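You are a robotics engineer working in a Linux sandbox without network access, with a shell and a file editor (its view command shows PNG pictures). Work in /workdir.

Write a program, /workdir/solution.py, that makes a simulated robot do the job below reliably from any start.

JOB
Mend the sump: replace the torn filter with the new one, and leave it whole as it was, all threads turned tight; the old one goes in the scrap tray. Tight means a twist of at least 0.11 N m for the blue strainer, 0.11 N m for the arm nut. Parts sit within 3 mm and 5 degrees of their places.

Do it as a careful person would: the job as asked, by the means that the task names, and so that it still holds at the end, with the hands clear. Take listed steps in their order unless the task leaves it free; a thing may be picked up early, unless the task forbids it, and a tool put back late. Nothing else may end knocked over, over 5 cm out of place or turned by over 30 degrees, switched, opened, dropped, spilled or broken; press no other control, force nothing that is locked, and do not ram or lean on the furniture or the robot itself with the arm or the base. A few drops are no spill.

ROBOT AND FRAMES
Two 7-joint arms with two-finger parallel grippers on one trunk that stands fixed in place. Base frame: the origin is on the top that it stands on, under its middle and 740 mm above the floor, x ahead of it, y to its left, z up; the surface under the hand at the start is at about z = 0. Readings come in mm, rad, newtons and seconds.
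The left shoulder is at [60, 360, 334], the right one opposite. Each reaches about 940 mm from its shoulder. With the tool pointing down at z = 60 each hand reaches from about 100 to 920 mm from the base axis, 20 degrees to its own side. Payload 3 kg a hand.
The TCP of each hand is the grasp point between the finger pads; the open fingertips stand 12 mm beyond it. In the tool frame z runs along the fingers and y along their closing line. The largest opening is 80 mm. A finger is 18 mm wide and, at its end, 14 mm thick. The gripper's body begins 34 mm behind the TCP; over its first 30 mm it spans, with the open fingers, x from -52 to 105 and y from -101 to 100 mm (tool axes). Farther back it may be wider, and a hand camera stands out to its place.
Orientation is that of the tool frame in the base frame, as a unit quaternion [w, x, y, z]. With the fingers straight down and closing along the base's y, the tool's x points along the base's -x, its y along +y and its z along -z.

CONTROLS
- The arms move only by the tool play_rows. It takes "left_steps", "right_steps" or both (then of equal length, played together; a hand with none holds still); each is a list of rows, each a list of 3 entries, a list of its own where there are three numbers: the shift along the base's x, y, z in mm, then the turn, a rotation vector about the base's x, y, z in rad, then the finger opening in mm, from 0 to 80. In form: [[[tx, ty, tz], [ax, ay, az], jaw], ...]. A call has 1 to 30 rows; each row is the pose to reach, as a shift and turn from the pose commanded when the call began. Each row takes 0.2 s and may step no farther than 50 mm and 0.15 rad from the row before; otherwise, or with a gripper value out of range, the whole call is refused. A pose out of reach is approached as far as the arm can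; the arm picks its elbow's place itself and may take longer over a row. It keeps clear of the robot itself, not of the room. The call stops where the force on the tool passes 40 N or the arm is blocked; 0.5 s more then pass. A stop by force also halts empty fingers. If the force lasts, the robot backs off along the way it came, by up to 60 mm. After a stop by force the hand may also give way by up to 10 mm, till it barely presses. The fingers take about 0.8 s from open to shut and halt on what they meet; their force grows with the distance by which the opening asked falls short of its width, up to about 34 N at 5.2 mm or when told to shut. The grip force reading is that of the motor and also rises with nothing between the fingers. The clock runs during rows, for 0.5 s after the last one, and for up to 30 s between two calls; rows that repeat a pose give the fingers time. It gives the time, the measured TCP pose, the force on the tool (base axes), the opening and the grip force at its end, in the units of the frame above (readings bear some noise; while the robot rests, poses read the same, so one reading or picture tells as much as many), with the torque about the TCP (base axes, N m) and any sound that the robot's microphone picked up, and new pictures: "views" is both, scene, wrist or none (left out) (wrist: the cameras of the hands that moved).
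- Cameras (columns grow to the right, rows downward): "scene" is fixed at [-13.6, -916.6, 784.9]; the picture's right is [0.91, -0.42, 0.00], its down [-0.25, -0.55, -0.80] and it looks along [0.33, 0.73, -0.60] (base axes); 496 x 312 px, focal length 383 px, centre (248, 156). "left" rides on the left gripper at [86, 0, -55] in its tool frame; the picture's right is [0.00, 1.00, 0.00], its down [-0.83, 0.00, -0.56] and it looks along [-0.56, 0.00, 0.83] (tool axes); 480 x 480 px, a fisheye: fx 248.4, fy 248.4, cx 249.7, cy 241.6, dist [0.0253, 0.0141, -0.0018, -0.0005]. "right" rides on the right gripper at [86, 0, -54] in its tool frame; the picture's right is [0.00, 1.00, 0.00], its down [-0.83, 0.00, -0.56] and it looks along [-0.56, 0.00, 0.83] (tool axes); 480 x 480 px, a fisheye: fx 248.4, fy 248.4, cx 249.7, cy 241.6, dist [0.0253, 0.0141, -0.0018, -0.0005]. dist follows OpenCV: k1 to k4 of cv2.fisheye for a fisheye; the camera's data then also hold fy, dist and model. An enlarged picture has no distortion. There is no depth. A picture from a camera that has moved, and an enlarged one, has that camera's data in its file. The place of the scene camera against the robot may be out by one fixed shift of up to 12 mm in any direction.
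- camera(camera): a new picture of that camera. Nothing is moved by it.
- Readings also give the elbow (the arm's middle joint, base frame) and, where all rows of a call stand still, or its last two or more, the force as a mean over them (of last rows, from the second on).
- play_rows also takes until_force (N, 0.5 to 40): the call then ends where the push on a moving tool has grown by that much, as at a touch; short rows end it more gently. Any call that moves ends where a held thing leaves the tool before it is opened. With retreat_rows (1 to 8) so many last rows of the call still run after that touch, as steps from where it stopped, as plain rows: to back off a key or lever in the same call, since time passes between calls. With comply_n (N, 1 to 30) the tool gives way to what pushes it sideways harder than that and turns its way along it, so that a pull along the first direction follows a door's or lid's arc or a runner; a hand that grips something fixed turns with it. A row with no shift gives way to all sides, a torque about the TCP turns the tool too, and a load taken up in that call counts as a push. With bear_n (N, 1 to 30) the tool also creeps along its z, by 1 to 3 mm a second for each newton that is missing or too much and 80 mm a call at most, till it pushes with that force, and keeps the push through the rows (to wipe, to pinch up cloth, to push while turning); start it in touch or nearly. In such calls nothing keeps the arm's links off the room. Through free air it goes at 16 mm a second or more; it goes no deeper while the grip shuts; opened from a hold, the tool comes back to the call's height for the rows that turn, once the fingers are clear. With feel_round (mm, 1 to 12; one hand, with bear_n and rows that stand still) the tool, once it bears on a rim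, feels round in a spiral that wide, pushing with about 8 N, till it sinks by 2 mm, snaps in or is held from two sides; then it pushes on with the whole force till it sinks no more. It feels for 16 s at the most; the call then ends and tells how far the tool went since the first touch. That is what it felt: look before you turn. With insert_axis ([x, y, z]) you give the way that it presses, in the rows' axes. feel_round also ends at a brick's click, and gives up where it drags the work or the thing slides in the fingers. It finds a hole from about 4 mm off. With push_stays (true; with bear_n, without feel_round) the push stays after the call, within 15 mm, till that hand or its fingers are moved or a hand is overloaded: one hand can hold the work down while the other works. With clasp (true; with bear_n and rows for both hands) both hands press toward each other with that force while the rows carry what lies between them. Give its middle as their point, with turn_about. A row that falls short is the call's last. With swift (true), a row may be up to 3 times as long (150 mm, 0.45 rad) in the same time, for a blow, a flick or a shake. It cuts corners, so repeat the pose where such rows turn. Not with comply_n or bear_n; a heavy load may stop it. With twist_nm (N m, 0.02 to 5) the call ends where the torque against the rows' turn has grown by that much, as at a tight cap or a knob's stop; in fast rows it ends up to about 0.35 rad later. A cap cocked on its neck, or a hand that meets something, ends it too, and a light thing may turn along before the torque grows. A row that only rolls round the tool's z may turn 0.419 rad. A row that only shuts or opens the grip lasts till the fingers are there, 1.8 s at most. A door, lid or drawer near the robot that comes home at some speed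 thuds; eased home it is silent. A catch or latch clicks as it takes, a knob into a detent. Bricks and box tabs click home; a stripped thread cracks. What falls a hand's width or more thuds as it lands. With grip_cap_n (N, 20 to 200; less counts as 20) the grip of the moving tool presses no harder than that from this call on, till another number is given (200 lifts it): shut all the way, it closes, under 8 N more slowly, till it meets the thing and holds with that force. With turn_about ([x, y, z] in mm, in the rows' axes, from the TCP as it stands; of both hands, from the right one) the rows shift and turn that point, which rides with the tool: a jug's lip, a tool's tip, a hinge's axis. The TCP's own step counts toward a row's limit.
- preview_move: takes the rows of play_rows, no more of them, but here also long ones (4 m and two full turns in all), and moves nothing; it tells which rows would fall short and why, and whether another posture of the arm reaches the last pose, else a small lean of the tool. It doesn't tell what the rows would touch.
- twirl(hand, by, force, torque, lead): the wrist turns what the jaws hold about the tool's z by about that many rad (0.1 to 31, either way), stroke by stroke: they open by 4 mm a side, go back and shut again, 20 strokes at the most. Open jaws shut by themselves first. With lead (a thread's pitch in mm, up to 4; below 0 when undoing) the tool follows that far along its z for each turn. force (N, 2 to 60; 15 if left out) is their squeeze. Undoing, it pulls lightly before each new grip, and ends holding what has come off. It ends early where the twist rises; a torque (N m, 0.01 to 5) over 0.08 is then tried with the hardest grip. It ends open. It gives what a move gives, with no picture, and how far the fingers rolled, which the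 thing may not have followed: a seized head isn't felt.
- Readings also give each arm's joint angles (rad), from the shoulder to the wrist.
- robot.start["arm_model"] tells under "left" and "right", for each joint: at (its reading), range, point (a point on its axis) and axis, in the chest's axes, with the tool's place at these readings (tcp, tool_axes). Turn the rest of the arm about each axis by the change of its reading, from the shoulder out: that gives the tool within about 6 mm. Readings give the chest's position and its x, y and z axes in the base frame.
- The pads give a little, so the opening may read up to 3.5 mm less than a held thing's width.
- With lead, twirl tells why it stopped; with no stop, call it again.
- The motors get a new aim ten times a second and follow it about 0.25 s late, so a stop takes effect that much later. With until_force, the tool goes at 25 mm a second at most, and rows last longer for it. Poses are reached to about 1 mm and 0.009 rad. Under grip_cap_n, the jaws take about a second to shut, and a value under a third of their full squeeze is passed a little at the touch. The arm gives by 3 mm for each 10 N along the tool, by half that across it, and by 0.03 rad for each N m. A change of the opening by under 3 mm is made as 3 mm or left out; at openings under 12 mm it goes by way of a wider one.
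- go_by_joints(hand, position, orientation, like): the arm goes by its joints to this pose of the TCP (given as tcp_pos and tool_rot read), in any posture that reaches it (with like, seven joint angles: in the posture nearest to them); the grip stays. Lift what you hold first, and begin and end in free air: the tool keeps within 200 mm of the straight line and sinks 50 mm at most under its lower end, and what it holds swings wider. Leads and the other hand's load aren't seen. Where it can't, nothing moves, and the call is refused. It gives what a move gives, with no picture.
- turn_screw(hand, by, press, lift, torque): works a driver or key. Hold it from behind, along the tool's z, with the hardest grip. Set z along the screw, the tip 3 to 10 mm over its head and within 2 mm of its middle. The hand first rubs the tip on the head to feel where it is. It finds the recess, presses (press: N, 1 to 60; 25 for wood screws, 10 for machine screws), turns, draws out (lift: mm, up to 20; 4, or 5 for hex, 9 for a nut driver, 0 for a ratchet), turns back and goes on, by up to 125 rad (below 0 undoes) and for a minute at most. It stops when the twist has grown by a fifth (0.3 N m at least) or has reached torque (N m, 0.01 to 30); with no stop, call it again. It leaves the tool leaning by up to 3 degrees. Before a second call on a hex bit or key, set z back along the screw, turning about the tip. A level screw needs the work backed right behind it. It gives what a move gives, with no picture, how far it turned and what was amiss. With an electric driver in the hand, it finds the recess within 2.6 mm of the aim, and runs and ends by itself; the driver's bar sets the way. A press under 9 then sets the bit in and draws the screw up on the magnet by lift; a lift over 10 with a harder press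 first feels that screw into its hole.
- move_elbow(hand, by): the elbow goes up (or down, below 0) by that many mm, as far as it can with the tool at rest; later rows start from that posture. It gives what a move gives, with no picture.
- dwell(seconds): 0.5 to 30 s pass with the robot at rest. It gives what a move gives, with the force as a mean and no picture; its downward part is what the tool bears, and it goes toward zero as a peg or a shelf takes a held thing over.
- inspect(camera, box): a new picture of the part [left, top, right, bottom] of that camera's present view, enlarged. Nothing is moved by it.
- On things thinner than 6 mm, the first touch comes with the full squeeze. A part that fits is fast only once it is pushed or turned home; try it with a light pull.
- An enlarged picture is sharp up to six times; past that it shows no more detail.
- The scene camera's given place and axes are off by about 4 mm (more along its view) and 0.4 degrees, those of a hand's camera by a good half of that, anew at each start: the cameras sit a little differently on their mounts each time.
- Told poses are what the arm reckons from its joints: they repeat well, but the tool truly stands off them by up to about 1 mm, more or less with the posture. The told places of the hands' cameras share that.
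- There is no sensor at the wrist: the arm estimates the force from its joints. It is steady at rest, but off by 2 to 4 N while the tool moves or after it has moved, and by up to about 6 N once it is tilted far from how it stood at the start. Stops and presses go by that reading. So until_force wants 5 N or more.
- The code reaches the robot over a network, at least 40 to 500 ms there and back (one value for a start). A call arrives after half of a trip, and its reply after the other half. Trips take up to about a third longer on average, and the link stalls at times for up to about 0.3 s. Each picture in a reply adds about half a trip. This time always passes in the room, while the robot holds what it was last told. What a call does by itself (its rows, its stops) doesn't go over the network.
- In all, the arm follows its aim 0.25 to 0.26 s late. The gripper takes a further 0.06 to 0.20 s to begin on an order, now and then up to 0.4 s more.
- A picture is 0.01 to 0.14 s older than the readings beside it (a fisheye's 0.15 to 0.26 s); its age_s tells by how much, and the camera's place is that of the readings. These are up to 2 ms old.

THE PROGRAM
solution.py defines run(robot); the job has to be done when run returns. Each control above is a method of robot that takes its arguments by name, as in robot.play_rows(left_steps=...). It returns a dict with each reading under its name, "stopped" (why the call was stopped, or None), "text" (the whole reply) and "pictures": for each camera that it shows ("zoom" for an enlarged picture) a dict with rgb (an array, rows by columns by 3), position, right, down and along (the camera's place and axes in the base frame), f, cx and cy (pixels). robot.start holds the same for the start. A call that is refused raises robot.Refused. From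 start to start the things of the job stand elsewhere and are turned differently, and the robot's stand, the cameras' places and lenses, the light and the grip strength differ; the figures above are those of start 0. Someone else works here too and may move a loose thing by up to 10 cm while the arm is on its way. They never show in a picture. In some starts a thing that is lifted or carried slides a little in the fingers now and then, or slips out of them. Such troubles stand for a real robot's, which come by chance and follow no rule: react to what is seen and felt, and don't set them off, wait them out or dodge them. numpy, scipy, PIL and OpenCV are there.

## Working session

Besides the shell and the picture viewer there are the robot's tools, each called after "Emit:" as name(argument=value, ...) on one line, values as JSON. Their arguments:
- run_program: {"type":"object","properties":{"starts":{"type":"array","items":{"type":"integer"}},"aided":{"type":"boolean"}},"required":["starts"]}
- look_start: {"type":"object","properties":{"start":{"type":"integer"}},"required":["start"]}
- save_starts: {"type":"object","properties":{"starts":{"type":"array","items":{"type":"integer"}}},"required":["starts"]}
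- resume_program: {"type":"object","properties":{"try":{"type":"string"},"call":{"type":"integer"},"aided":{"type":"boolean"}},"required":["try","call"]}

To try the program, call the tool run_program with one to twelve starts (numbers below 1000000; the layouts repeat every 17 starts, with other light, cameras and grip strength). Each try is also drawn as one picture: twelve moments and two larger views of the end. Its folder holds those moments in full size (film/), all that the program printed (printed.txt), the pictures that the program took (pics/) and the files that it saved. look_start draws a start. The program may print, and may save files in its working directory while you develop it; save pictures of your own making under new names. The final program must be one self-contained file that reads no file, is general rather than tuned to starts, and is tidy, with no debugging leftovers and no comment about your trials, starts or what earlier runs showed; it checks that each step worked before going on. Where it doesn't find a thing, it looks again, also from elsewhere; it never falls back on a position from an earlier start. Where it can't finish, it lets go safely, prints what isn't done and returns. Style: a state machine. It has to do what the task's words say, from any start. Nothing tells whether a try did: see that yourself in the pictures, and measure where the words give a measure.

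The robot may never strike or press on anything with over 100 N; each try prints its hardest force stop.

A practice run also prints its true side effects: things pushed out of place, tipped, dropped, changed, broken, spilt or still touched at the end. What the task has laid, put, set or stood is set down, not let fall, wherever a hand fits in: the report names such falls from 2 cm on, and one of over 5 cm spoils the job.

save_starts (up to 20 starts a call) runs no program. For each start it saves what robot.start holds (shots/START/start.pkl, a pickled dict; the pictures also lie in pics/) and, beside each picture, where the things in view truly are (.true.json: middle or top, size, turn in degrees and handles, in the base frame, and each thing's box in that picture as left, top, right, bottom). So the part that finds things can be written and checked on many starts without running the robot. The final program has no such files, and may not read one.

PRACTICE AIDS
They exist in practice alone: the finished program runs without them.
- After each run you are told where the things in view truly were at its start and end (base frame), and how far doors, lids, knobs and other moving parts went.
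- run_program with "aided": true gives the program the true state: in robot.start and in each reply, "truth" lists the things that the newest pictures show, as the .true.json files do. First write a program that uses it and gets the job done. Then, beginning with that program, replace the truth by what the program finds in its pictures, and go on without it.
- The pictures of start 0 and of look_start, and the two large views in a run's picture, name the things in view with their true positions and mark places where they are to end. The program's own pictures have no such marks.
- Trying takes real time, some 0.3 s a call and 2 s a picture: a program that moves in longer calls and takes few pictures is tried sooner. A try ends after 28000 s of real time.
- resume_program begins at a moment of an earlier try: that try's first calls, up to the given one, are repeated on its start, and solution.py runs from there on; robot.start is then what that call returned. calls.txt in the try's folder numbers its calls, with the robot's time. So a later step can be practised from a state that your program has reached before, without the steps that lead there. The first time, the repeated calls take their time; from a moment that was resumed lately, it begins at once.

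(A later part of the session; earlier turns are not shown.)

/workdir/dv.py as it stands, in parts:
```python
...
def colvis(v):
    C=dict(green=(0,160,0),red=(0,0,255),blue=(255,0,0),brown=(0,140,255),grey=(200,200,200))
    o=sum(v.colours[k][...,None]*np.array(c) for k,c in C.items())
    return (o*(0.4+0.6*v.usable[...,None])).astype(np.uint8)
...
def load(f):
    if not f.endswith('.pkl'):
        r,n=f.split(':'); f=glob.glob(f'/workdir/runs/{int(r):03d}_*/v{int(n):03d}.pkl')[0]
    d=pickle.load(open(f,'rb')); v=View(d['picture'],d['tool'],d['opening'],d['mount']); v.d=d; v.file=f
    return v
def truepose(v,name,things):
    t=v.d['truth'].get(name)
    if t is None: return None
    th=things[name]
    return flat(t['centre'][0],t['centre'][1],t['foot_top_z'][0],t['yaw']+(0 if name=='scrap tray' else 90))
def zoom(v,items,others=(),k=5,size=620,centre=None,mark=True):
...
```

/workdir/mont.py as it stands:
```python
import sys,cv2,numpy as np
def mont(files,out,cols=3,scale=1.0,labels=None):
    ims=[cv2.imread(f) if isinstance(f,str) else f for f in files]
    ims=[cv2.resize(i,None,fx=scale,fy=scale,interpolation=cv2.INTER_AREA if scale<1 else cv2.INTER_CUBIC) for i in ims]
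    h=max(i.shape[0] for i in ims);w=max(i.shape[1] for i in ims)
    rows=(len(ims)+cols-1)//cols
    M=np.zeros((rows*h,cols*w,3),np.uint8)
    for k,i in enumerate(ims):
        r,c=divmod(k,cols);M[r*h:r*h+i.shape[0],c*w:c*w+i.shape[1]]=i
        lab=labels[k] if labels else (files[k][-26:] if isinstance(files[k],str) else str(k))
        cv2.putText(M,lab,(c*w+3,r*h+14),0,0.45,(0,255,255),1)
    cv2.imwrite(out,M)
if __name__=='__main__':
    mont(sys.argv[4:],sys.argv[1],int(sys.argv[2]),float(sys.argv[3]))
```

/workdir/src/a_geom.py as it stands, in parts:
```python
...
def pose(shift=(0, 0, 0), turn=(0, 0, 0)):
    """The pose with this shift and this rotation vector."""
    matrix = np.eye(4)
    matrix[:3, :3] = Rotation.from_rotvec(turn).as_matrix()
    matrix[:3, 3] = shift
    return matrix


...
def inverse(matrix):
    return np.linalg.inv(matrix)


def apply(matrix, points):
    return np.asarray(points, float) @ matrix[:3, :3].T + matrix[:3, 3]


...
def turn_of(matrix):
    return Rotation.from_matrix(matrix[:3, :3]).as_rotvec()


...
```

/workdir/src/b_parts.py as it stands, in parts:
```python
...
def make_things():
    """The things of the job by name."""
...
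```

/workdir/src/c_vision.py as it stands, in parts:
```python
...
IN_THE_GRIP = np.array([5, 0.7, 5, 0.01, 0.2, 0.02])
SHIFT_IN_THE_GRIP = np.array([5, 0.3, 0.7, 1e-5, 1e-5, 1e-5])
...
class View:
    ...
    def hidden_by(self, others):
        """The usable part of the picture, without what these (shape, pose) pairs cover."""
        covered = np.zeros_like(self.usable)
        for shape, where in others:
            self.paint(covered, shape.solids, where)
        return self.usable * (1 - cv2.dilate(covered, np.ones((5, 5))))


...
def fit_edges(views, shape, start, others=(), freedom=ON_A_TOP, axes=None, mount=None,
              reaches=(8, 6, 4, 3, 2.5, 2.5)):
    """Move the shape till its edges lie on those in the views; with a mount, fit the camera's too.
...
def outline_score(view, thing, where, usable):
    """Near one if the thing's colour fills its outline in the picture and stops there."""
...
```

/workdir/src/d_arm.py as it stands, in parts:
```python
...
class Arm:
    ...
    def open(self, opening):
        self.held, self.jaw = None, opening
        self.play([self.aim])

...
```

View /tmp/m.png

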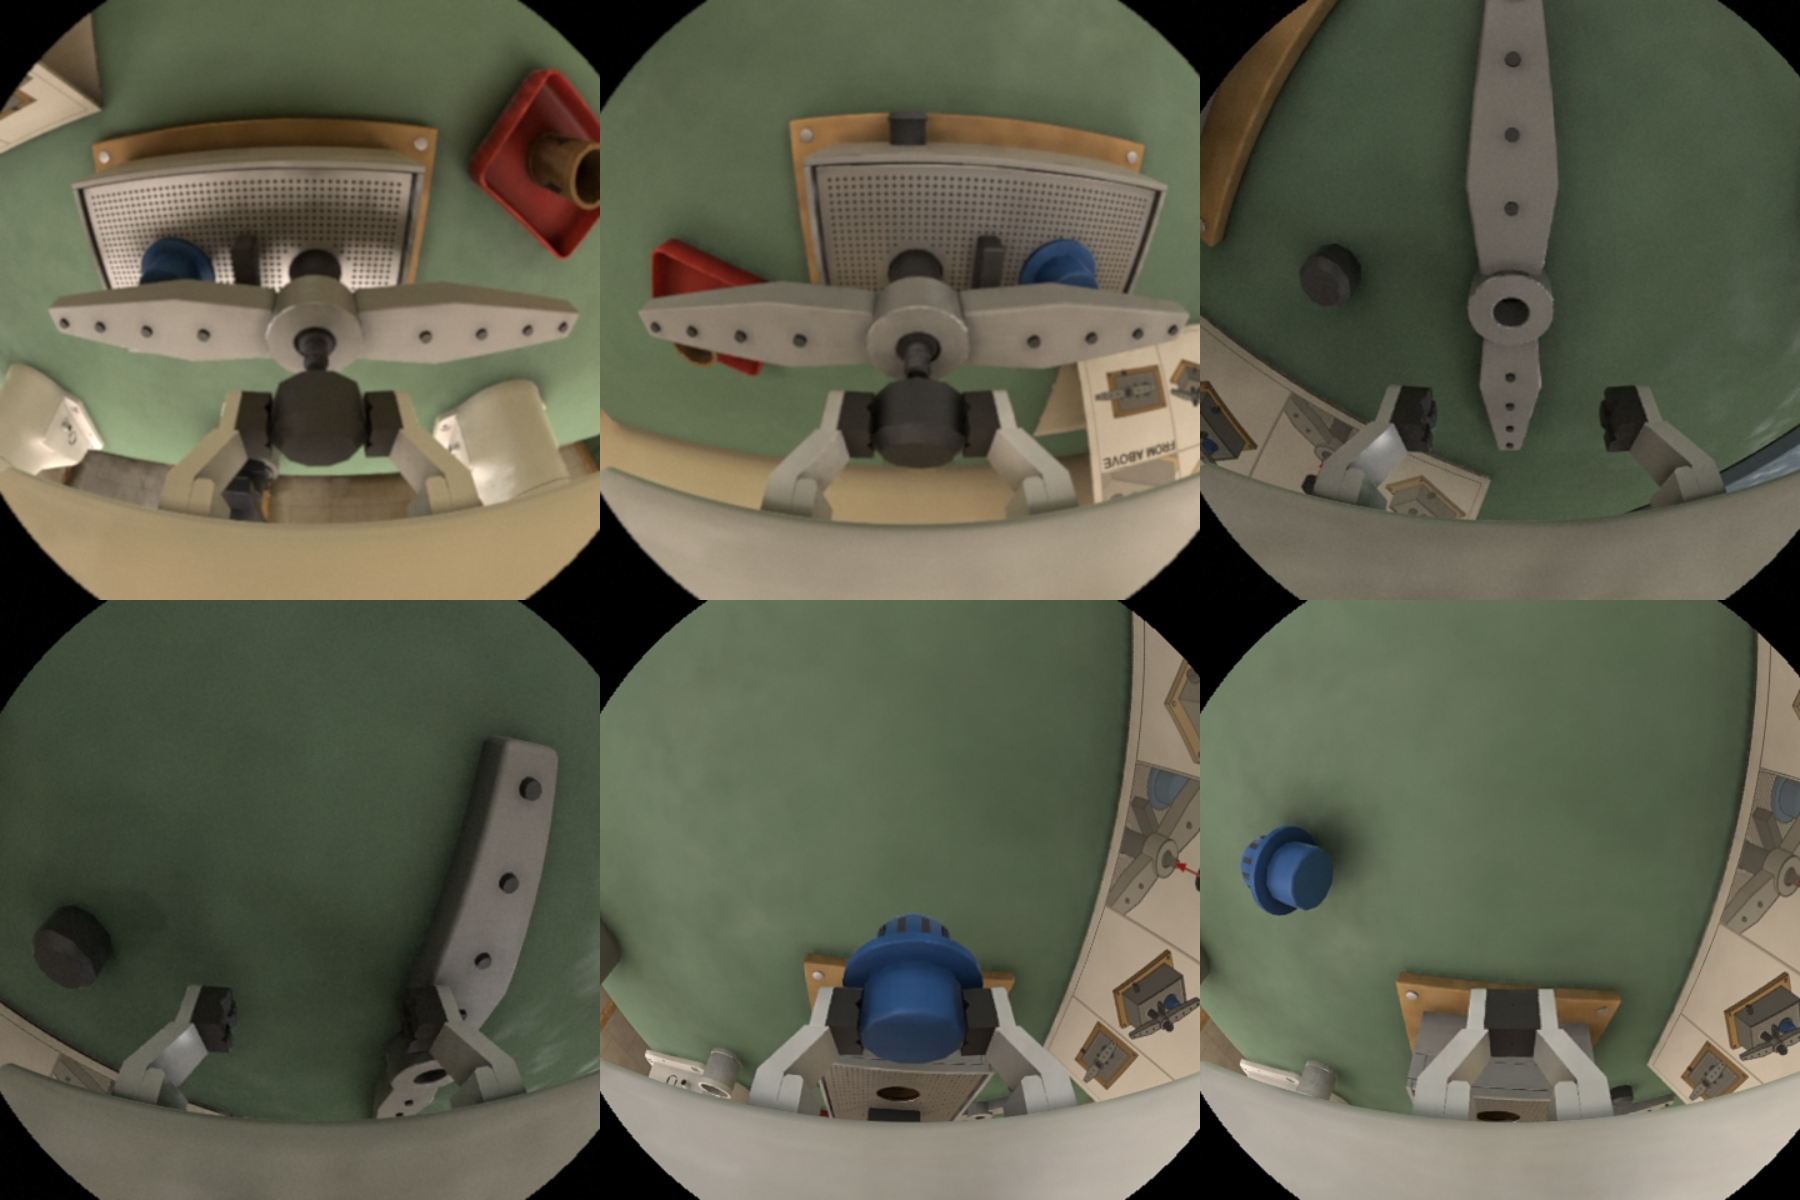

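```bash
cd /workdir && for s in 1 3 14; do echo == $s; grep -n "sight\|STATE SCRAP\|set_down" runs/018_start$s/log.txt | grep -A14 "STATE SCRAP" | cut -c1-170; done; grep -h "look check_grip" runs/01[5-8]*/log.txt | cut -c1-170 | awk '{$1="";$2="";print}' | head -90
```

```text
== 1
217:[197  348.0] STATE SCRAP
233:[212  381.2]   set_down [left, (200.0 -20.0 0.0 y-0.0 l0.0)] -> None 0.1s
238:[218  396.1]   look sight
262:[242  438.2]   sight [right, torn filter:(199.2 -20.9 -0.0 y42.1 l0.0)] -> None 0.8s ('true', [200.0, -20.0, 29.0], -115.0, 0)
267:[248  451.9]   look sight
291:[272  494.6]   sight [right, torn filter:(198.9 -22.0 -0.0 y30.8 l0.0)] -> None 0.8s ('true', [200.0, -20.0, 29.0], -115.0, 0)
296:[278  508.1]   look sight
320:[302  551.8]   sight [right, torn filter:(198.8 -22.0 -0.0 y32.8 l0.0)] -> None 0.8s ('true', [200.0, -20.0, 29.0], -115.0, 0)
325:[308  565.2]   look sight
349:[332  608.2]   sight [right, torn filter:(198.8 -22.2 -0.0 y36.7 l0.0)] -> None 0.8s ('true', [200.0, -20.0, 29.0], -115.0, 0)
== 3
213:[191  330.0] STATE SCRAP
228:[205  362.4]   set_down [left, (200.0 -20.0 0.0 y-0.0 l0.0)] -> None 0.1s
233:[211  377.8]   look sight
257:[235  420.2]   sight [right, torn filter:(198.3 -22.8 -0.0 y20.4 l0.0)] -> None 0.8s ('true', [200.0, -21.0, 29.0], -107.0, 0)
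262:[241  433.6]   look sight
315:    self.sight(arm, thing)
320:  File "solution.py", line 1035, in sight
== 14
212:[190  303.9] STATE SCRAP
229:[206  337.0]   set_down [left, (320.0 -20.0 0.0 y-0.0 l0.0)] -> None 0.1s
234:[212  350.4]   look sight
238:[215  354.3]   sight [right, torn filter:(320.5 -20.3 -0.0 y50.0 l0.0)] -> None 0.2s ('true', [320.0, -20.0, 29.0], -101.0, 0)
241:[218  358.2]   look sight
245:[221  362.1]   sight [right, torn filter:(320.0 -16.9 -0.0 y44.7 l0.0)] -> None 0.2s ('true', [320.0, -20.0, 29.0], -101.0, 0)
248:[224  366.0]   look sight
252:[227  369.8]   sight [right, torn filter:(320.4 -16.9 -0.0 y45.5 l0.0)] -> None 0.2s ('true', [320.0, -20.0, 29.0], -101.0, 0)
255:[230  373.7]   look sight
259:[233  377.6]   sight [right, torn filter:(320.2 -17.3 -0.0 y51.3 l0.0)] -> None 0.2s ('true', [320.0, -20.0, 29.0], -101.0, 0)
  look check_grip arm nut believed (439.8 -259.9 72.7 y60.1 l0.0) true [440.0, -261.0, 83.0] -123.0 0 [73.0, 94.0]
  look check_grip spray arm believed (560.2 -300.8 72.9 y-30.2 l0.1) true [561.0, -300.0, 84.0] -120.0 0 [73.0, 95.0]
  look check_grip blue strainer believed (139.4 -119.4 72.5 y-125.4 l0.2) true [140.0, -119.0, 98.0] -171.0 0 [73.0, 123.0]
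  look check_grip steel screen believed (320.3 239.8 72.4 y0.3 l0.3) true [322.0, 241.0, 83.0] -90.0 0 [72.0, 93.0]
  look check_grip torn filter believed (500.1 -179.5 73.0 y-96.2 l0.2) true [500.0, -180.0, 101.0] -96.0 0 [73.0, 130.0]
  look check_grip torn filter believed (362.8 -411.4 72.7 y35.9 l0.5) true [364.0, -412.0, 102.0] -128.0 0 [73.0, 130.0]
  look check_grip filter believed (259.5 -279.7 73.2 y-117.8 l0.3) true [259.0, -281.0, 102.0] 119.0 0 [73.0, 130.0]
  look check_grip filter believed (320.0 -10.3 73.1 y-90.2 l0.3) true [320.0, -10.0, 102.0] 147.0 0 [73.0, 131.0]
  look check_grip steel screen believed (320.1 -51.0 162.7 y0.5 l0.4) true [321.0, -50.0, 174.0] -90.0 0 [163.0, 184.0]
  look check_grip blue strainer believed (319.7 -9.7 87.5 y-45.0 l0.4) true [321.0, -11.0, 112.0] -91.0 0 [87.0, 137.0]
  look check_grip spray arm believed (319.3 -96.1 163.2 y0.3 l0.7) true [320.0, -93.0, 174.0] -90.0 0 [162.0, 186.0]
  look check_grip arm nut believed (319.5 -95.2 162.6 y-179.8 l0.4) true [317.0, -96.0, 173.0] -4.0 0 [163.0, 184.0]
  look check_grip arm nut believed (360.2 119.9 72.8 y-83.5 l0.2) true [360.0, 120.0, 84.0] -67.0 0 [73.0, 94.0]
  look check_grip spray arm believed (600.1 -299.8 72.6 y29.9 l0.1) true [601.0, -300.0, 83.0] -60.0 0 [72.0, 95.0]
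  look check_grip blue strainer believed (400.1 220.2 73.1 y-37.2 l0.1) true [400.0, 220.0, 99.0] -172.0 2 [72.0, 125.0]
  look check_grip steel screen believed (359.5 -558.8 73.2 y-89.9 l0.2) true [358.0, -558.0, 83.0] -180.0 0 [72.0, 94.0]
  look check_grip torn filter believed (199.8 -19.6 72.7 y-115.0 l0.2) true [200.0, -20.0, 102.0] -115.0 0 [73.0, 130.0]
  look check_grip arm nut believed (500.4 -179.9 73.0 y67.6 l0.1) true [501.0, -180.0, 84.0] -111.0 0 [74.0, 95.0]
  look check_grip spray arm believed (560.1 -280.2 72.5 y-30.2 l0.1) true [561.0, -279.0, 84.0] -120.0 0 [72.0, 95.0]
  look check_grip blue strainer believed (159.8 -120.0 73.4 y-123.0 l0.2) true [160.0, -120.0, 99.0] 103.0 0 [74.0, 124.0]
  look check_grip steel screen believed (379.9 -540.1 73.1 y-59.9 l0.3) true [380.0, -540.0, 84.0] -150.0 0 [73.0, 95.0]
  look check_grip torn filter believed (396.2 -288.1 73.2 y-107.6 l0.1) true [397.0, -287.0, 102.0] -107.0 3 [72.0, 131.0]
  look check_grip filter believed (499.6 -79.6 72.4 y-89.9 l0.2) true [500.0, -81.0, 101.0] -103.0 0 [73.0, 130.0]
  look check_grip filter believed (320.6 -10.5 73.0 y-90.3 l0.2) true [321.0, -11.0, 101.0] -103.0 0 [73.0, 130.0]
  look check_grip steel screen believed (320.2 -50.8 162.3 y0.0 l0.1) true [320.0, -51.0, 174.0] -90.0 0 [163.0, 185.0]
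  look check_grip blue strainer believed (320.5 -10.5 86.6 y-45.8 l0.2) true [321.0, -11.0, 112.0] 180.0 0 [87.0, 137.0]
  look check_grip spray arm believed (319.8 -95.3 163.2 y-0.4 l0.4) true [320.0, -94.0, 173.0] -90.0 0 [162.0, 185.0]
  look check_grip arm nut believed (320.2 -95.0 162.7 y-179.5 l0.4) true [320.0, -96.0, 173.0] 1.0 0 [163.0, 184.0]
  look check_grip arm nut believed (159.8 -119.6 73.3 y-153.0 l0.3) true [159.0, -120.0, 84.0] -131.0 0 [73.0, 94.0]
  look check_grip spray arm believed (359.6 180.4 73.0 y15.0 l0.2) true [359.0, 181.0, 84.0] -75.0 0 [73.0, 95.0]
  look check_grip blue strainer believed (200.1 -19.3 73.4 y-114.7 l0.3) true [200.0, -19.0, 98.0] 111.0 0 [73.0, 123.0]
  look check_grip steel screen believed (520.3 -440.1 73.1 y-44.8 l0.4) true [519.0, -440.0, 84.0] -135.0 0 [73.0, 95.0]
  look check_grip torn filter believed (319.6 -19.6 72.8 y-100.6 l0.2) true [319.0, -20.0, 101.0] -101.0 0 [73.0, 130.0]
  look check_grip arm nut believed (540.0 -180.1 73.3 y50.5 l0.1) true [540.0, -179.0, 84.0] -112.0 0 [74.0, 95.0]
  look check_grip spray arm believed (520.2 -299.9 73.0 y-59.9 l0.1) true [520.0, -299.0, 84.0] -150.0 0 [73.0, 96.0]
  look check_grip blue strainer believed (360.1 119.6 73.2 y-83.5 l0.4) true [360.0, 120.0, 98.0] -129.0 0 [73.0, 123.0]
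  look check_grip arm nut believed (199.6 -140.2 73.1 y-134.2 l0.1) true [200.0, -140.0, 84.0] -111.0 0 [73.0, 94.0]
  look check_grip spray arm believed (279.8 79.9 73.0 y74.8 l0.1) true [280.0, 80.0, 84.0] -15.0 1 [73.0, 95.0]
  look check_grip blue strainer believed (379.9 160.2 73.1 y-47.1 l0.1) true [380.0, 160.0, 98.0] 178.0 0 [73.0, 123.0]
  look check_grip steel screen believed (380.1 -559.6 73.1 y-74.8 l0.3) true [380.0, -559.0, 84.0] -165.0 0 [73.0, 94.0]
  look check_grip torn filter believed (198.6 -19.4 72.9 y-115.0 l0.4) true [199.0, -20.0, 100.0] -107.0 0 [72.0, 129.0]
  look check_grip arm nut believed (359.7 159.8 73.1 y-78.4 l0.1) true [360.0, 160.0, 83.0] -58.0 3 [72.0, 95.0]
  look check_grip spray arm believed (299.5 239.8 72.9 y-45.1 l0.3) true [300.0, 239.0, 83.0] -135.0 0 [71.0, 96.0]
  look check_grip blue strainer believed (379.7 -259.9 73.0 y-107.6 l0.3) true [381.0, -259.0, 98.0] 117.0 0 [73.0, 123.0]
  look check_grip steel screen believed (379.9 -539.8 73.1 y-89.7 l0.2) true [379.0, -540.0, 83.0] -180.0 0 [73.0, 94.0]
  look check_grip torn filter believed (499.8 -160.4 73.1 y-94.9 l0.2) true [501.0, -160.0, 101.0] -101.0 0 [73.0, 130.0]
  look check_grip torn filter believed (508.0 -350.7 73.6 y46.2 l0.2) true [509.0, -350.0, 102.0] -124.0 0 [74.0, 131.0]
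  look check_grip filter believed (318.2 -10.8 73.1 y-89.9 l0.4) true [318.0, -11.0, 101.0] -41.0 0 [72.0, 129.0]
  look check_grip steel screen believed (317.8 -49.3 163.7 y-0.1 l0.2) true [318.0, -47.0, 174.0] -90.0 0 [163.0, 185.0]
  look check_grip blue strainer believed (318.0 -9.8 86.3 y-45.0 l0.3) true [320.0, -11.0, 108.0] -180.0 0 [83.0, 134.0]
  look check_grip arm nut believed (360.0 160.6 72.9 y-78.6 l0.1) true [360.0, 160.0, 84.0] -63.0 0 [73.0, 94.0]
  look check_grip spray arm believed (560.3 -260.3 73.0 y-29.9 l0.0) true [560.0, -260.0, 84.0] -120.0 0 [73.0, 96.0]
  look check_grip blue strainer believed (399.2 260.1 73.2 y-31.4 l0.5) true [399.0, 260.0, 98.0] -167.0 2 [72.0, 125.0]
  look check_grip steel screen believed (519.2 -520.1 73.3 y-59.7 l0.0) true [520.0, -519.0, 84.0] -150.0 0 [73.0, 95.0]
  look check_grip torn filter believed (499.7 -160.2 72.9 y-94.6 l0.3) true [499.0, -160.0, 101.0] -95.0 0 [72.0, 129.0]
  look check_grip torn filter believed (306.2 -420.2 72.5 y31.4 l0.5) true [304.0, -421.0, 102.0] -104.0 1 [73.0, 131.0]
  look check_grip filter believed (319.6 -10.3 72.9 y-90.0 l0.2) true [319.0, -11.0, 101.0] 171.0 0 [72.0, 130.0]
  look check_grip steel screen believed (322.5 -50.8 162.9 y-0.3 l0.3) true [322.0, -54.0, 171.0] -90.0 1 [159.0, 183.0]
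  look check_grip blue strainer believed (320.4 -9.9 86.9 y-44.8 l0.1) true [321.0, -11.0, 112.0] 165.0 1 [87.0, 137.0]
  look check_grip spray arm believed (322.5 -95.3 163.5 y-0.2 l0.2) true [322.0, -97.0, 174.0] -90.0 0 [163.0, 185.0]
  look check_grip arm nut believed (320.8 -95.6 163.3 y-15.1 l0.2) true [321.0, -96.0, 174.0] 0.0 0 [163.0, 184.0]
  look check_grip arm nut believed (199.7 -139.8 73.0 y-134.1 l0.0) true [200.0, -140.0, 84.0] -113.0 0 [74.0, 95.0]
  look check_grip spray arm believed (280.1 80.2 72.9 y-45.0 l0.3) true [280.0, 81.0, 85.0] -135.0 0 [73.0, 96.0]
  look check_grip blue strainer believed (540.5 -160.1 72.4 y-62.3 l0.2) true [540.0, -159.0, 98.0] 163.0 0 [73.0, 123.0]
  look check_grip steel screen believed (239.8 -640.2 73.3 y-105.1 l0.3) true [241.0, -640.0, 83.0] 165.0 0 [72.0, 94.0]
  look check_grip torn filter believed (379.8 20.2 72.3 y-91.9 l0.3) true [380.0, 21.0, 101.0] -92.0 0 [73.0, 130.0]
  look check_grip torn filter believed (476.6 -494.0 73.1 y27.2 l0.6) true [478.0, -494.0, 102.0] -159.0 0 [73.0, 131.0]
  look check_grip filter believed (379.6 20.2 72.6 y94.9 l0.2) true [380.0, 20.0, 102.0] -162.0 0 [73.0, 130.0]
  look check_grip filter believed (370.4 -161.0 72.5 y-90.2 l0.2) true [370.0, -161.0, 101.0] -160.0 0 [73.0, 130.0]
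  look check_grip steel screen believed (369.2 -201.1 162.1 y-0.4 l0.3) true [369.0, -202.0, 173.0] -90.0 0 [163.0, 184.0]
  look check_grip blue strainer believed (370.2 -160.6 87.1 y-45.0 l0.1) true [371.0, -161.0, 112.0] -180.0 1 [86.0, 137.0]
  look check_grip spray arm believed (369.7 -245.6 163.7 y0.2 l0.0) true [370.0, -246.0, 173.0] -90.0 0 [162.0, 184.0]
  look check_grip arm nut believed (370.1 -246.6 163.0 y-18.2 l0.2) true [371.0, -246.0, 173.0] 4.0 0 [163.0, 184.0]
```

```bash
cd /workdir && for s in 5 7; do grep "twist_nm\|screw_in" runs/018_start$s/log.txt | sed 's/ J \[[^]]*\]//; s/the commanded pose is now the measured one//' | cut -c1-200; done; cat runs/018_start2/calls.txt | sed -n 180,186p | cut -c1-300
```

```text
[307  497.4]     twist l 10 {'twist_nm': 0.35} (321.1 -9.0 93.9 y-134.8 l0.3) F [8.3, 0.6, -1.1] Tz 0.01 o 32.4 
[314  508.1]     twist l 10 {'twist_nm': 0.35} (320.2 -9.8 92.9 y-135.0 l0.3) F [1.6, -0.4, -1.0] Tz 0.0 o 32.4 
[319  517.9]     twist l 11 {'twist_nm': 0.35} (320.3 -9.8 92.1 y-134.8 l0.1) F [1.9, 0.5, -0.6] Tz -0.03 o 32.4 
[324  525.0]     twist l 11 {'twist_nm': 0.35} (321.1 -10.4 92.7 y-52.5 l0.1) F [0.7, -0.1, 3.7] Tz -0.53 o 32.4 ['stopped in row 3 (left hand): the torque grew by the amount asked; ']
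[325  525.9]     twist l 2 {'twist_nm': 0.15} (321.1 -10.5 92.8 y-53.4 l0.1) F [1.5, 0.3, 4.0] Tz -0.46 o 32.4 ['stopped in row 2 (left hand): the torque grew by the amount asked; ']
[325  525.9]   screw_in [left] -> None 0.0s
[378  605.5]     twist l 21 {'twist_nm': 0.35} (321.0 -94.9 160.8 y165.2 l0.2) F [6.8, -3.8, -1.4] Tz 0.1 o 30.0 
[385  621.3]     twist l 20 {'twist_nm': 0.35} (320.6 -94.6 158.9 y164.9 l0.3) F [1.0, -0.6, 0.4] Tz -0.01 o 30.0 
[390  633.6]     twist l 20 {'twist_nm': 0.35} (319.9 -94.7 158.0 y164.8 l0.2) F [-2.8, -0.4, 3.2] Tz -0.05 o 30.0 
[395  643.8]     twist l 20 {'twist_nm': 0.35} (319.8 -94.7 157.4 y164.8 l0.1) F [-2.7, -0.7, 2.0] Tz -0.04 o 30.0 
[400  655.0]     twist l 20 {'twist_nm': 0.35} (320.0 -94.5 156.2 y164.7 l0.4) F [-1.7, -0.1, 2.4] Tz 0.13 o 30.0 
[405  665.0]     twist l 20 {'twist_nm': 0.35} (319.6 -94.6 155.0 y164.8 l0.2) F [-1.0, -1.8, 1.3] Tz 0.02 o 30.0 
[410  675.0]     twist l 20 {'twist_nm': 0.35} (319.7 -94.5 153.7 y164.4 l0.2) F [-1.3, -0.7, 2.9] Tz 0.01 o 30.0 
[415  685.5]     twist l 20 {'twist_nm': 0.35} (319.8 -94.3 153.4 y164.5 l0.0) F [-2.8, -0.4, 2.6] Tz -0.06 o 30.0 
[420  698.8]     twist l 20 {'twist_nm': 0.35} (320.3 -94.6 152.0 y164.8 l0.3) F [0.3, -1.9, 0.0] Tz 0.06 o 30.2 
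[425  708.2]     twist l 20 {'twist_nm': 0.35} (320.7 -95.3 152.6 y-76.9 l0.2) F [-0.3, -0.2, 2.9] Tz -0.02 o 30.2 ['stopped in row 9 (left hand): the torque grew by the amount asked; ']
[430  717.2]     twist l 20 {'twist_nm': 0.35} (319.9 -94.7 150.8 y164.4 l0.2) F [-1.4, 3.0, 3.7] Tz 0.1 o 31.3 
[435  730.9]     twist l 20 {'twist_nm': 0.35} (320.6 -94.7 150.4 y164.7 l0.3) F [0.0, -0.2, -1.1] Tz -0.09 o 31.3 
[440  741.2]     twist l 20 {'twist_nm': 0.35} (320.1 -95.1 149.4 y-137.7 l0.1) F [0.3, -0.9, 3.8] Tz -0.14 o 30.8 ['stopped in row 15 (left hand): the torque grew by the amount asked; ']
[441  742.0]     twist l 2 {'twist_nm': 0.15} (320.1 -95.0 149.4 y-139.1 l0.0) F [1.6, -0.3, 3.7] Tz -0.06 o 30.8 ['stopped in row 2 (left hand): the torque grew by the amount asked; ']
[441  742.0]   screw_in [left] -> None 0.2s
[314  537.1]     twist l 11 {'twist_nm': 0.35} (371.0 -159.1 94.8 y-134.8 l0.1) F [1.5, -3.8, -2.8] Tz 0.07 o 32.5 
[321  549.7]     twist l 10 {'twist_nm': 0.35} (369.9 -160.3 93.5 y-135.0 l0.1) F [-2.0, -1.5, -2.3] Tz 0.07 o 32.5 
[326  559.2]     twist l 10 {'twist_nm': 0.35} (369.5 -160.5 92.1 y-135.0 l0.1) F [-2.9, -1.4, -3.0] Tz 0.13 o 32.5 
[331  566.1]     twist l 10 {'twist_nm': 0.35} (370.5 -161.2 92.6 y-51.2 l0.1) F [-1.9, -2.4, 0.1] Tz 0.01 o 32.5 ['stopped in row 3 (left hand): the torque grew by the amount asked; ']
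[332  567.0]     twist l 2 {'twist_nm': 0.15} (370.5 -161.3 92.7 y-52.0 l0.2) F [-1.5, -0.9, 0.2] Tz -0.43 o 32.5 ['stopped in row 2 (left hand): the torque grew by the amount asked; ']
[332  567.0]   screw_in [left] -> None 0.1s
[379  631.5]     twist l 21 {'twist_nm': 0.35} (370.5 -245.5 161.2 y162.2 l0.3) F [3.5, -4.6, -3.4] Tz 0.1 o 29.6 
[386  645.0]     twist l 20 {'twist_nm': 0.35} (369.2 -245.2 159.6 y161.9 l0.1) F [-5.9, 4.7, -0.2] Tz 0.25 o 29.6 
[391  656.2]     twist l 20 {'twist_nm': 0.35} (369.0 -244.9 158.6 y161.7 l0.2) F [-7.4, 7.5, -0.5] Tz 0.0 o 29.6 
[396  667.5]     twist l 20 {'twist_nm': 0.35} (369.2 -245.0 157.3 y161.9 l0.2) F [-6.7, 5.7, -0.7] Tz 0.2 o 29.6 
[401  678.3]     twist l 20 {'twist_nm': 0.35} (369.2 -245.2 156.3 y161.8 l0.2) F [-5.4, 5.7, -1.5] Tz 0.04 o 29.6 
[406  691.1]     twist l 20 {'twist_nm': 0.35} (369.2 -245.0 154.9 y161.9 l0.2) F [-7.5, 5.9, 0.7] Tz 0.11 o 29.6 
[411  702.6]     twist l 20 {'twist_nm': 0.35} (368.8 -245.1 154.6 y161.7 l0.2) F [-8.2, 7.0, -0.1] Tz 0.04 o 29.6 
[416  713.5]     twist l 20 {'twist_nm': 0.35} (369.0 -245.0 153.7 y161.7 l0.3) F [-7.7, 5.5, -0.3] Tz 0.01 o 29.6 
[421  724.7]     twist l 20 {'twist_nm': 0.35} (369.5 -245.2 152.4 y161.7 l0.2) F [-5.8, 5.2, -1.3] Tz 0.15 o 29.6 
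[426  736.5]     twist l 20 {'twist_nm': 0.35} (369.1 -245.1 151.7 y161.7 l0.3) F [-5.0, 4.6, 0.2] Tz -0.03 o 29.9 
[431  747.8]     twist l 20 {'twist_nm': 0.35} (369.0 -245.1 150.8 y161.6 l0.2) F [-7.6, 5.6, -0.9] Tz 0.07 o 29.9 
[436  758.9]     twist l 20 {'twist_nm': 0.35} (369.8 -245.3 149.4 y162.5 l0.1) F [-3.5, 3.4, -1.0] Tz 0.42 o 29.6 
[441  766.2]     twist l 20 {'twist_nm': 0.35} (370.9 -245.8 149.9 y-18.4 l0.1) F [-1.6, 0.4, 0.4] Tz -0.04 o 30.2 ['stopped in row 2 (left hand): the torque grew by the amount asked; ']
[442  767.1]     twist l 2 {'twist_nm': 0.15} (370.8 -245.8 149.9 y-19.5 l0.1) F [-2.6, -0.8, -0.1] Tz -0.01 o 30.2 ['stopped in row 2 (left hand): the torque grew by the amount asked; ']
[442  767.1]   screw_in [left] -> None 0.2s
180 299.7 s play_rows
181 299.9 s preview_move
182 302.0 s play_rows
183 302.1 s camera
184 303.9 s play_rows
185 304.0 s camera
186 304.2 s camera
```

```bash
cd /workdir && cat > t1.py <<'E'
from dv import *
T=make_things()
ims=[]
for f in ['runs/018_start1/v218.pkl','runs/018_start3/v211.pkl','runs/018_start14/v212.pkl']:
    v=load(f); th=T['torn filter']; w=truepose(v,'torn filter',T)
    oth=[(T[k].shape,p) for k,p in v.d['poses'].items() if p is not None and k!='torn filter']
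    where,share,_=fit_edges([v],th.shape,v.d['poses']['torn filter'],oth)
    print(f,np.round(where[:3,3],1),share,outline_score(v,th,where,v.hidden_by(oth)))
    ims.append(np.vstack([cv2.resize(v.picture['rgb'][:,:,::-1],(600,600)),cv2.resize(colvis(v),(600,600))]))
cv2.imwrite('/tmp/m.png',np.hstack(ims))
E
python3 t1.py
```

```text
runs/018_start1/v218.pkl [200.9 -20.1  -0. ] 0.6453900709219859 0.45042017102241516
runs/018_start3/v211.pkl [200.6 -20.1  -0. ] 0.5886524822695035 0.5677586793899536
runs/018_start14/v212.pkl [321.  -21.1  -0. ] 0.9117647058823529 0.4573804438114166
```

View /tmp/m.png

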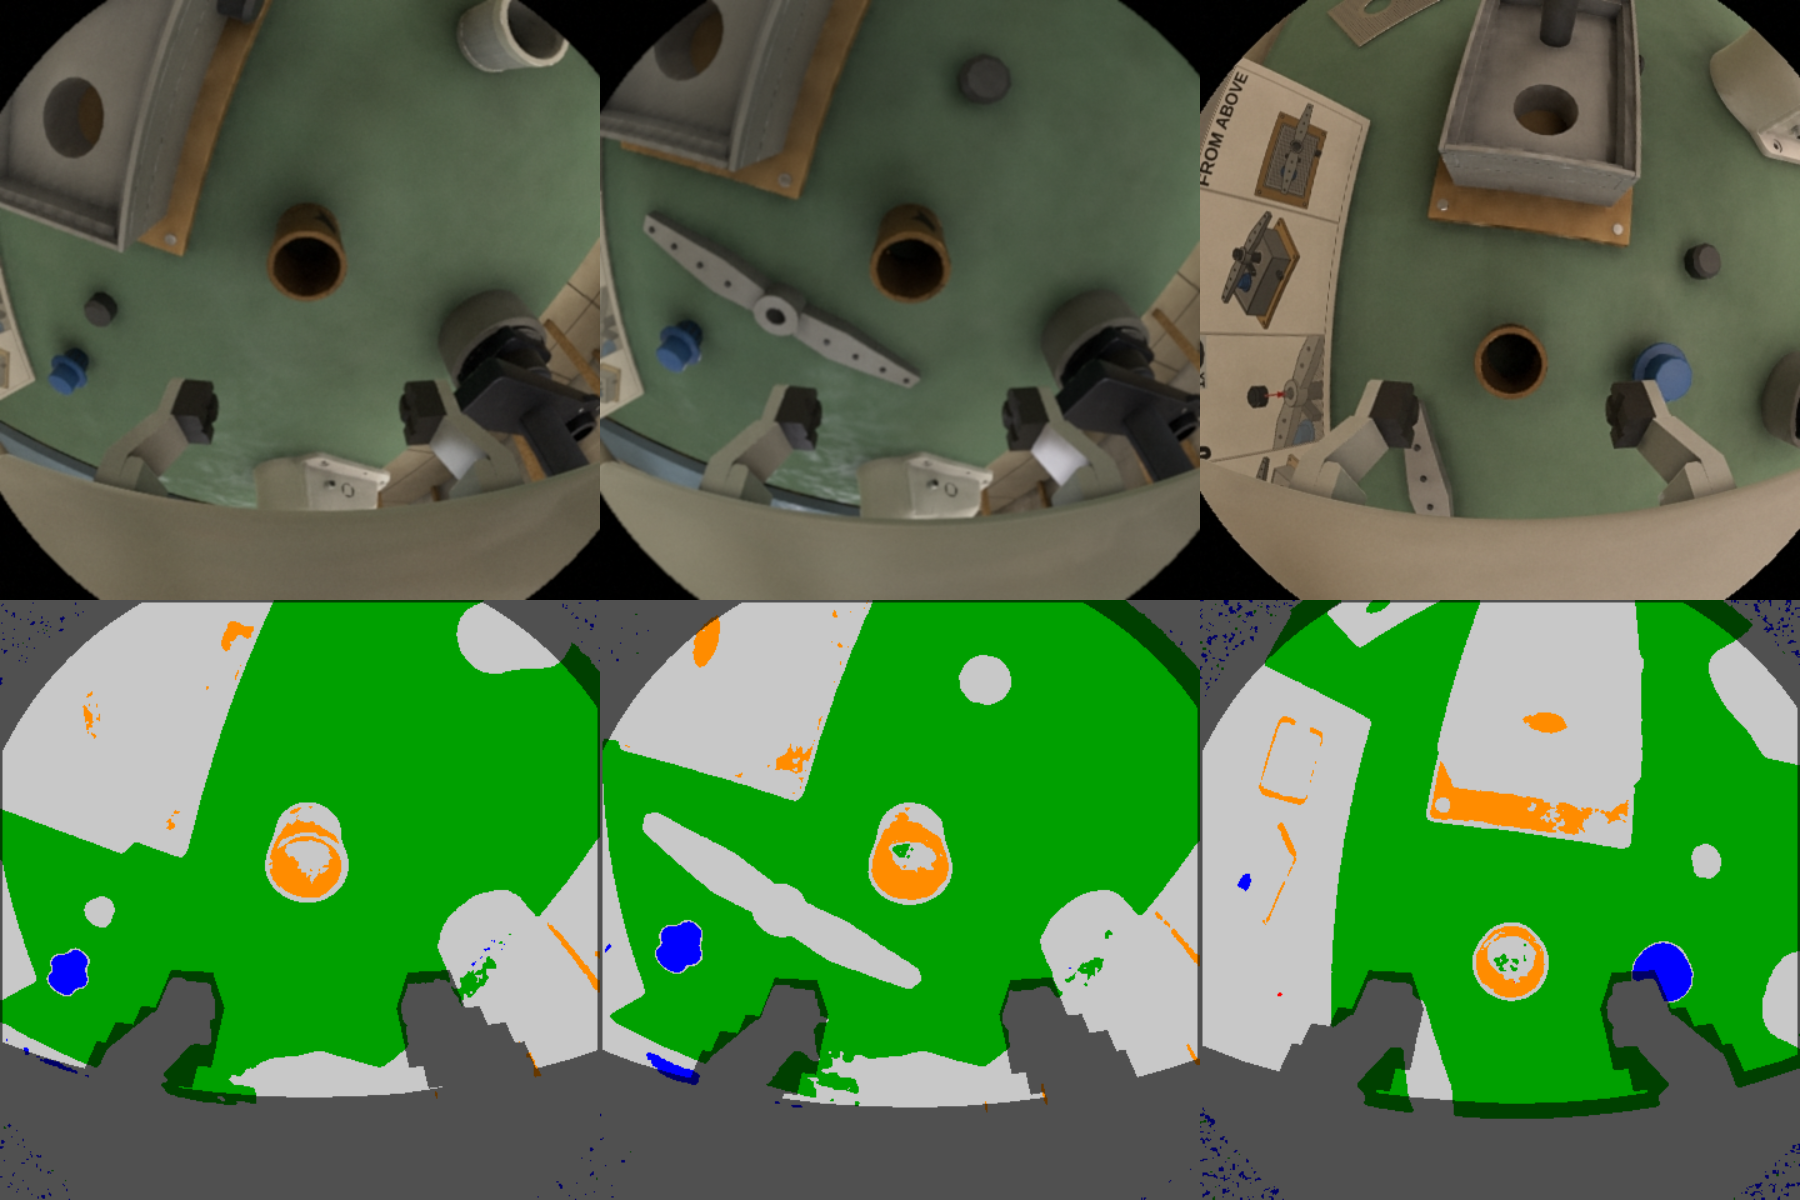

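```bash
cd /workdir && cat > solution.py <<'E'
def run(robot):
    def show(r):
        t=r.get('truth'); t=t['things'] if isinstance(t,dict) else t
        print(r['clock'], r.get('left_tcp_pos'), r.get('left_opening'), r['stopped'], [(x['centre'],x['yaw'],x.get('tilt'),x.get('foot_top_z')) for x in t or [] if x['name']=='blue strainer'], [l for l in r['text'].split('\n') if 'sound' in l or 'heard' in l])
    rows=[[[0,0,-min(4*(k+.5),81)],[0,0,0],0] for k in range(22)]
    r=robot.play_rows(left_steps=rows,until_force=7,views='both'); show(r); print(r['text'])
    for k in range(5):
        show(robot.camera(camera='left'))
E
```

```text
(no output)
```

Emit:
resume_program(try="018_start2", call=183, aided=true)

```text
start 2: the program crashed; ended at 304 s after 2 calls; force stops 0; side effects: none; picture: runs/019_start2/film.png
truly, at the start (base frame, mm): filter middle [133.0, -210.0, 29.0], turned -41.0 degrees; steel screen middle [370.0, -100.0, 81.0], turned -90.0 degrees; spray arm middle [370.0, -145.0, 123.0], turned -90.0 degrees; blue strainer middle [370.0, -60.0, 72.0], turned -90.0 degrees; arm nut middle [370.0, -145.0, 146.0], turned -90.0 degrees; scrap tray top [262.0, -428.0, 4.0], turned 10.0 degrees; sump leaflet middle [590.0, 130.0, 133.0], turned -78.0 degrees; scrap tray middle [262.0, -428.0, 14.0], turned 10.0 degrees
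truly, at the end (base frame, mm): filter middle [133.0, -210.0, 29.0], turned -41.0 degrees; steel screen middle [370.0, -100.0, 81.0], turned -90.0 degrees; spray arm middle [520.0, -299.0, 11.0], turned -150.0 degrees; blue strainer middle [392.0, 119.0, 23.0], turned -105.0 degrees; arm nut middle [541.0, -179.0, 11.0], turned -112.0 degrees; torn filter middle [370.0, -60.0, 41.0], turned -90.0 degrees; scrap tray top [262.0, -428.0, 4.0], turned 10.0 degrees; sump leaflet middle [590.0, 130.0, 133.0], turned -78.0 degrees
303.9 [360.2, 119.4, 96.0] 0.0 stopped in row 6 (left hand): the held thing left the tool; the commanded pose is now the measured one [([409.0, 119.0, 25.0], -77.0, 109, [-16.0, 66.0])] []
clock: 303.9
left_tcp_pos: [360.2, 119.4, 96.0]
left_tool_rot: [-0.003, 0.665, 0.747, -0.002]
left_force: [0.2, 1.1, 0.9]
left_wrist_torque: [0.0, 0.2, 0.0]
left_opening: 0.0
left_grip_force: 30.1
left_joint angles: [0.618, 0.065, 0.058, 2.768, 0.003, 0.316, -0.785]
left_elbow: [140.9, 296.9, 644.1]
right_tcp_pos: [-117.5, -740.6, 449.8]
right_tool_rot: [0.0, 0.843, 0.537, -0.001]
right_force: [0.0, -1.0, 0.1]
right_wrist_torque: [0.09, 0.08, -0.04]
right_opening: 53.9
right_grip_force: 0.1
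right_joint angles: [-1.293, -0.545, -0.567, 2.211, -0.286, 1.408, 0.262]
right_elbow: [-11.1, -272.0, 640.1]
left joints allow a turn about the tool's z of: [2.793, -2.793]
chest position: [-0.0, 0.1, 333.9]
chest axes: [[1.0, 0.0, 0.0], [0.0, 1.0, 0.0], [0.0, 0.0, 1.0]]
stopped in row 6 (left hand): the held thing left the tool; the commanded pose is now the measured one
Traceback (most recent call last):
  File "solution.py", line 8, in run
    show(robot.camera(camera='left'))
    ~~~~^^^^^^^^^^^^^^^^^^^^^^^^^^^^^
  File "solution.py", line 4, in show
    print(r['clock'], r.get('left_tcp_pos'), r.get('left_opening'), r['stopped'], [(x['centre'],x['yaw'],x.get('tilt'),x.get('foot_top_z')) for x in t or [] if x['name']=='blue strainer'], [l for l in r['text'].split('\n') if 'sound' in l or 'heard' in l])
          ~^^^^^^^^^
KeyError: 'clock'
```

```bash
cd /workdir && cat ev_grip.py; cat > t1.py <<'E'
from dv import *
T=make_things()
ims=[]
for f in sorted(glob.glob('runs/01[5-8]*/v*.pkl')):
    d=pickle.load(open(f,'rb'))
    if d['who']!='check_grip' or d['held']!='arm nut': continue
    v=load(f); th=T['arm nut']; start=v.tool@d['grip']
    where, share, _ = fit_edges([v], th.shape, start, (), IN_THE_GRIP, v.tool, reaches=(14, 10, 8, 6, 4, 3, 2.5))
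    a=inverse(v.tool)@where@inverse(d['grip'])
    middle = pose(apply(where, th.middle) - apply(start, th.middle))
    w2, s2, _ = fit_edges([v], th.shape, middle @ start, (), SHIFT_IN_THE_GRIP, v.tool, reaches=(3, 2.5))
    b=inverse(v.tool)@w2@inverse(d['grip'])
    t=d['truth']['arm nut']; tr=inverse(v.tool)[:3,:3]@(np.array(t['centre'])-apply(start,th.middle))
    print(f,np.round(a[:3,3],1),np.round(np.degrees(turn_of(a)),1),round(share,2),'|',np.round(b[:3,3],1),round(s2,2),'true',np.round(tr,1),t.get('tilt'),d['opening'])
    ims.append(zoom(v,[(th.shape,w2)],k=4,size=400))
cv2.imwrite('/tmp/m.png',mont(ims,5) if 0 else np.vstack([np.hstack(ims[i:i+4]) for i in range(0,len(ims)-3,4)]))
E
python3 t1.py
```

```text
exec(open('dv.py').read())
T=make_things()
for r in sys.argv[1].split(','):
  for f in sorted(glob.glob(f'runs/{int(r):03d}_*/v*.pkl')):
    d=pickle.load(open(f,'rb'))
    if not d['held'] or d['held'] not in d['truth']: continue
    v=load(f); th=T[d['held']]; t=d['truth'][th.name]
    start=d['tool']@d['grip']
    w,share,_=fit_edges([v],th.shape,start,(),IN_THE_GRIP,d['tool'])
    mid=[0,0,t['size'][2]/2]; inv=inverse(d['tool'])
    c=apply(inv,t['centre'])
    print(f[5:8],f[-7:-4],th.name[:9].ljust(9),'share %.2f'%share,'nominal err',np.round(apply(inv,apply(start,mid))-c,1),'fit err',np.round(apply(inv,apply(w,mid))-c,1),'lean fit %.1f true %d'%(lean_of(w),t['tilt']),np.round(np.degrees(turn_of(inv@w@inverse(d['grip']))),1))
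runs/015_start0/v150.pkl [ 0.5 -0.2  0.8] [ 0.   0.7 -0. ] 0.9 | [ 0.2 -0.2  0.9] 0.89 true [ 0.9 -0.7  0. ] 0 31.2
runs/015_start0/v414.pkl [-4.   1.   1.1] [ 0.1  0.7 -0. ] 0.84 | [-4.3  1.   1.2] 0.82 true [-2.6  0.7 -0. ] 0 31.2
runs/018_start1/v131.pkl [-0.2 -0.3  0.2] [-0.   0.5  0. ] 0.92 | [-0.4 -0.3  0.3] 0.85 true [ 0.1 -0.2 -0.8] 0 30.1
runs/018_start11/v141.pkl [-1.  -0.1  1.2] [ 0.1  0.8 -0. ] 0.89 | [-1.3 -0.2  1.3] 0.81 true [-0.1 -0.6 -0.7] 0 31.4
runs/018_start11/v363.pkl [-2.2  1.3  1.5] [-0.2  0.1  0. ] 0.73 | [-2.3  1.4  1.6] 0.72 true [-0.2  0.9  0. ] 0 31.4
runs/018_start14/v130.pkl [-1.3  0.1  1. ] [-0.   0.8  0. ] 0.87 | [-1.6  0.2  1.1] 0.87 true [-1.  -0.  -0.3] 0 30.2
runs/018_start2/v133.pkl [-0.6  0.5  0.2] [-0.1  0.8  0. ] 0.9 | [-0.7  0.5  0.4] 0.81 true [-0.8  0.7 -0.3] 0 29.9
runs/018_start3/v131.pkl [ 0.1 -0.7  1. ] [-0.   1.3  0. ] 0.89 | [-0.2 -0.7  1.1] 0.79 true [ 0.4  0.2 -0.5] 0 29.6
runs/018_start4/v131.pkl [-0.7 -0.9  1.2] [-0.1 -1.8 -0. ] 0.86 | [-0.4 -1.   1. ] 0.82 true [0.1 0.3 0.5] 3 29.6
runs/018_start5/v130.pkl [-0.8  0.2  1.1] [-0.   0.9  0. ] 0.87 | [-1.1  0.2  1.2] 0.82 true [-0.6 -0.1 -0.7] 0 30.2
runs/018_start5/v373.pkl [-1.1  0.3  1.2] [-0.1  1.3  0. ] 0.89 | [-1.6  0.3  1.4] 0.79 true [-0.3 -0.4 -0.3] 0 30.2
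runs/018_start7/v131.pkl [-1.3  0.3  0.4] [ 0.  1. -0.] 0.81 | [-1.5  0.4  0.4] 0.85 true [ 0.1  0.4 -0.7] 0 29.6
runs/018_start7/v375.pkl [-1.3 -0.3  1.2] [-0.2  1.   0. ] 0.93 | [-1.7 -0.3  1.3] 0.84 true [-0.7  0.9  0.4] 0 29.6
```

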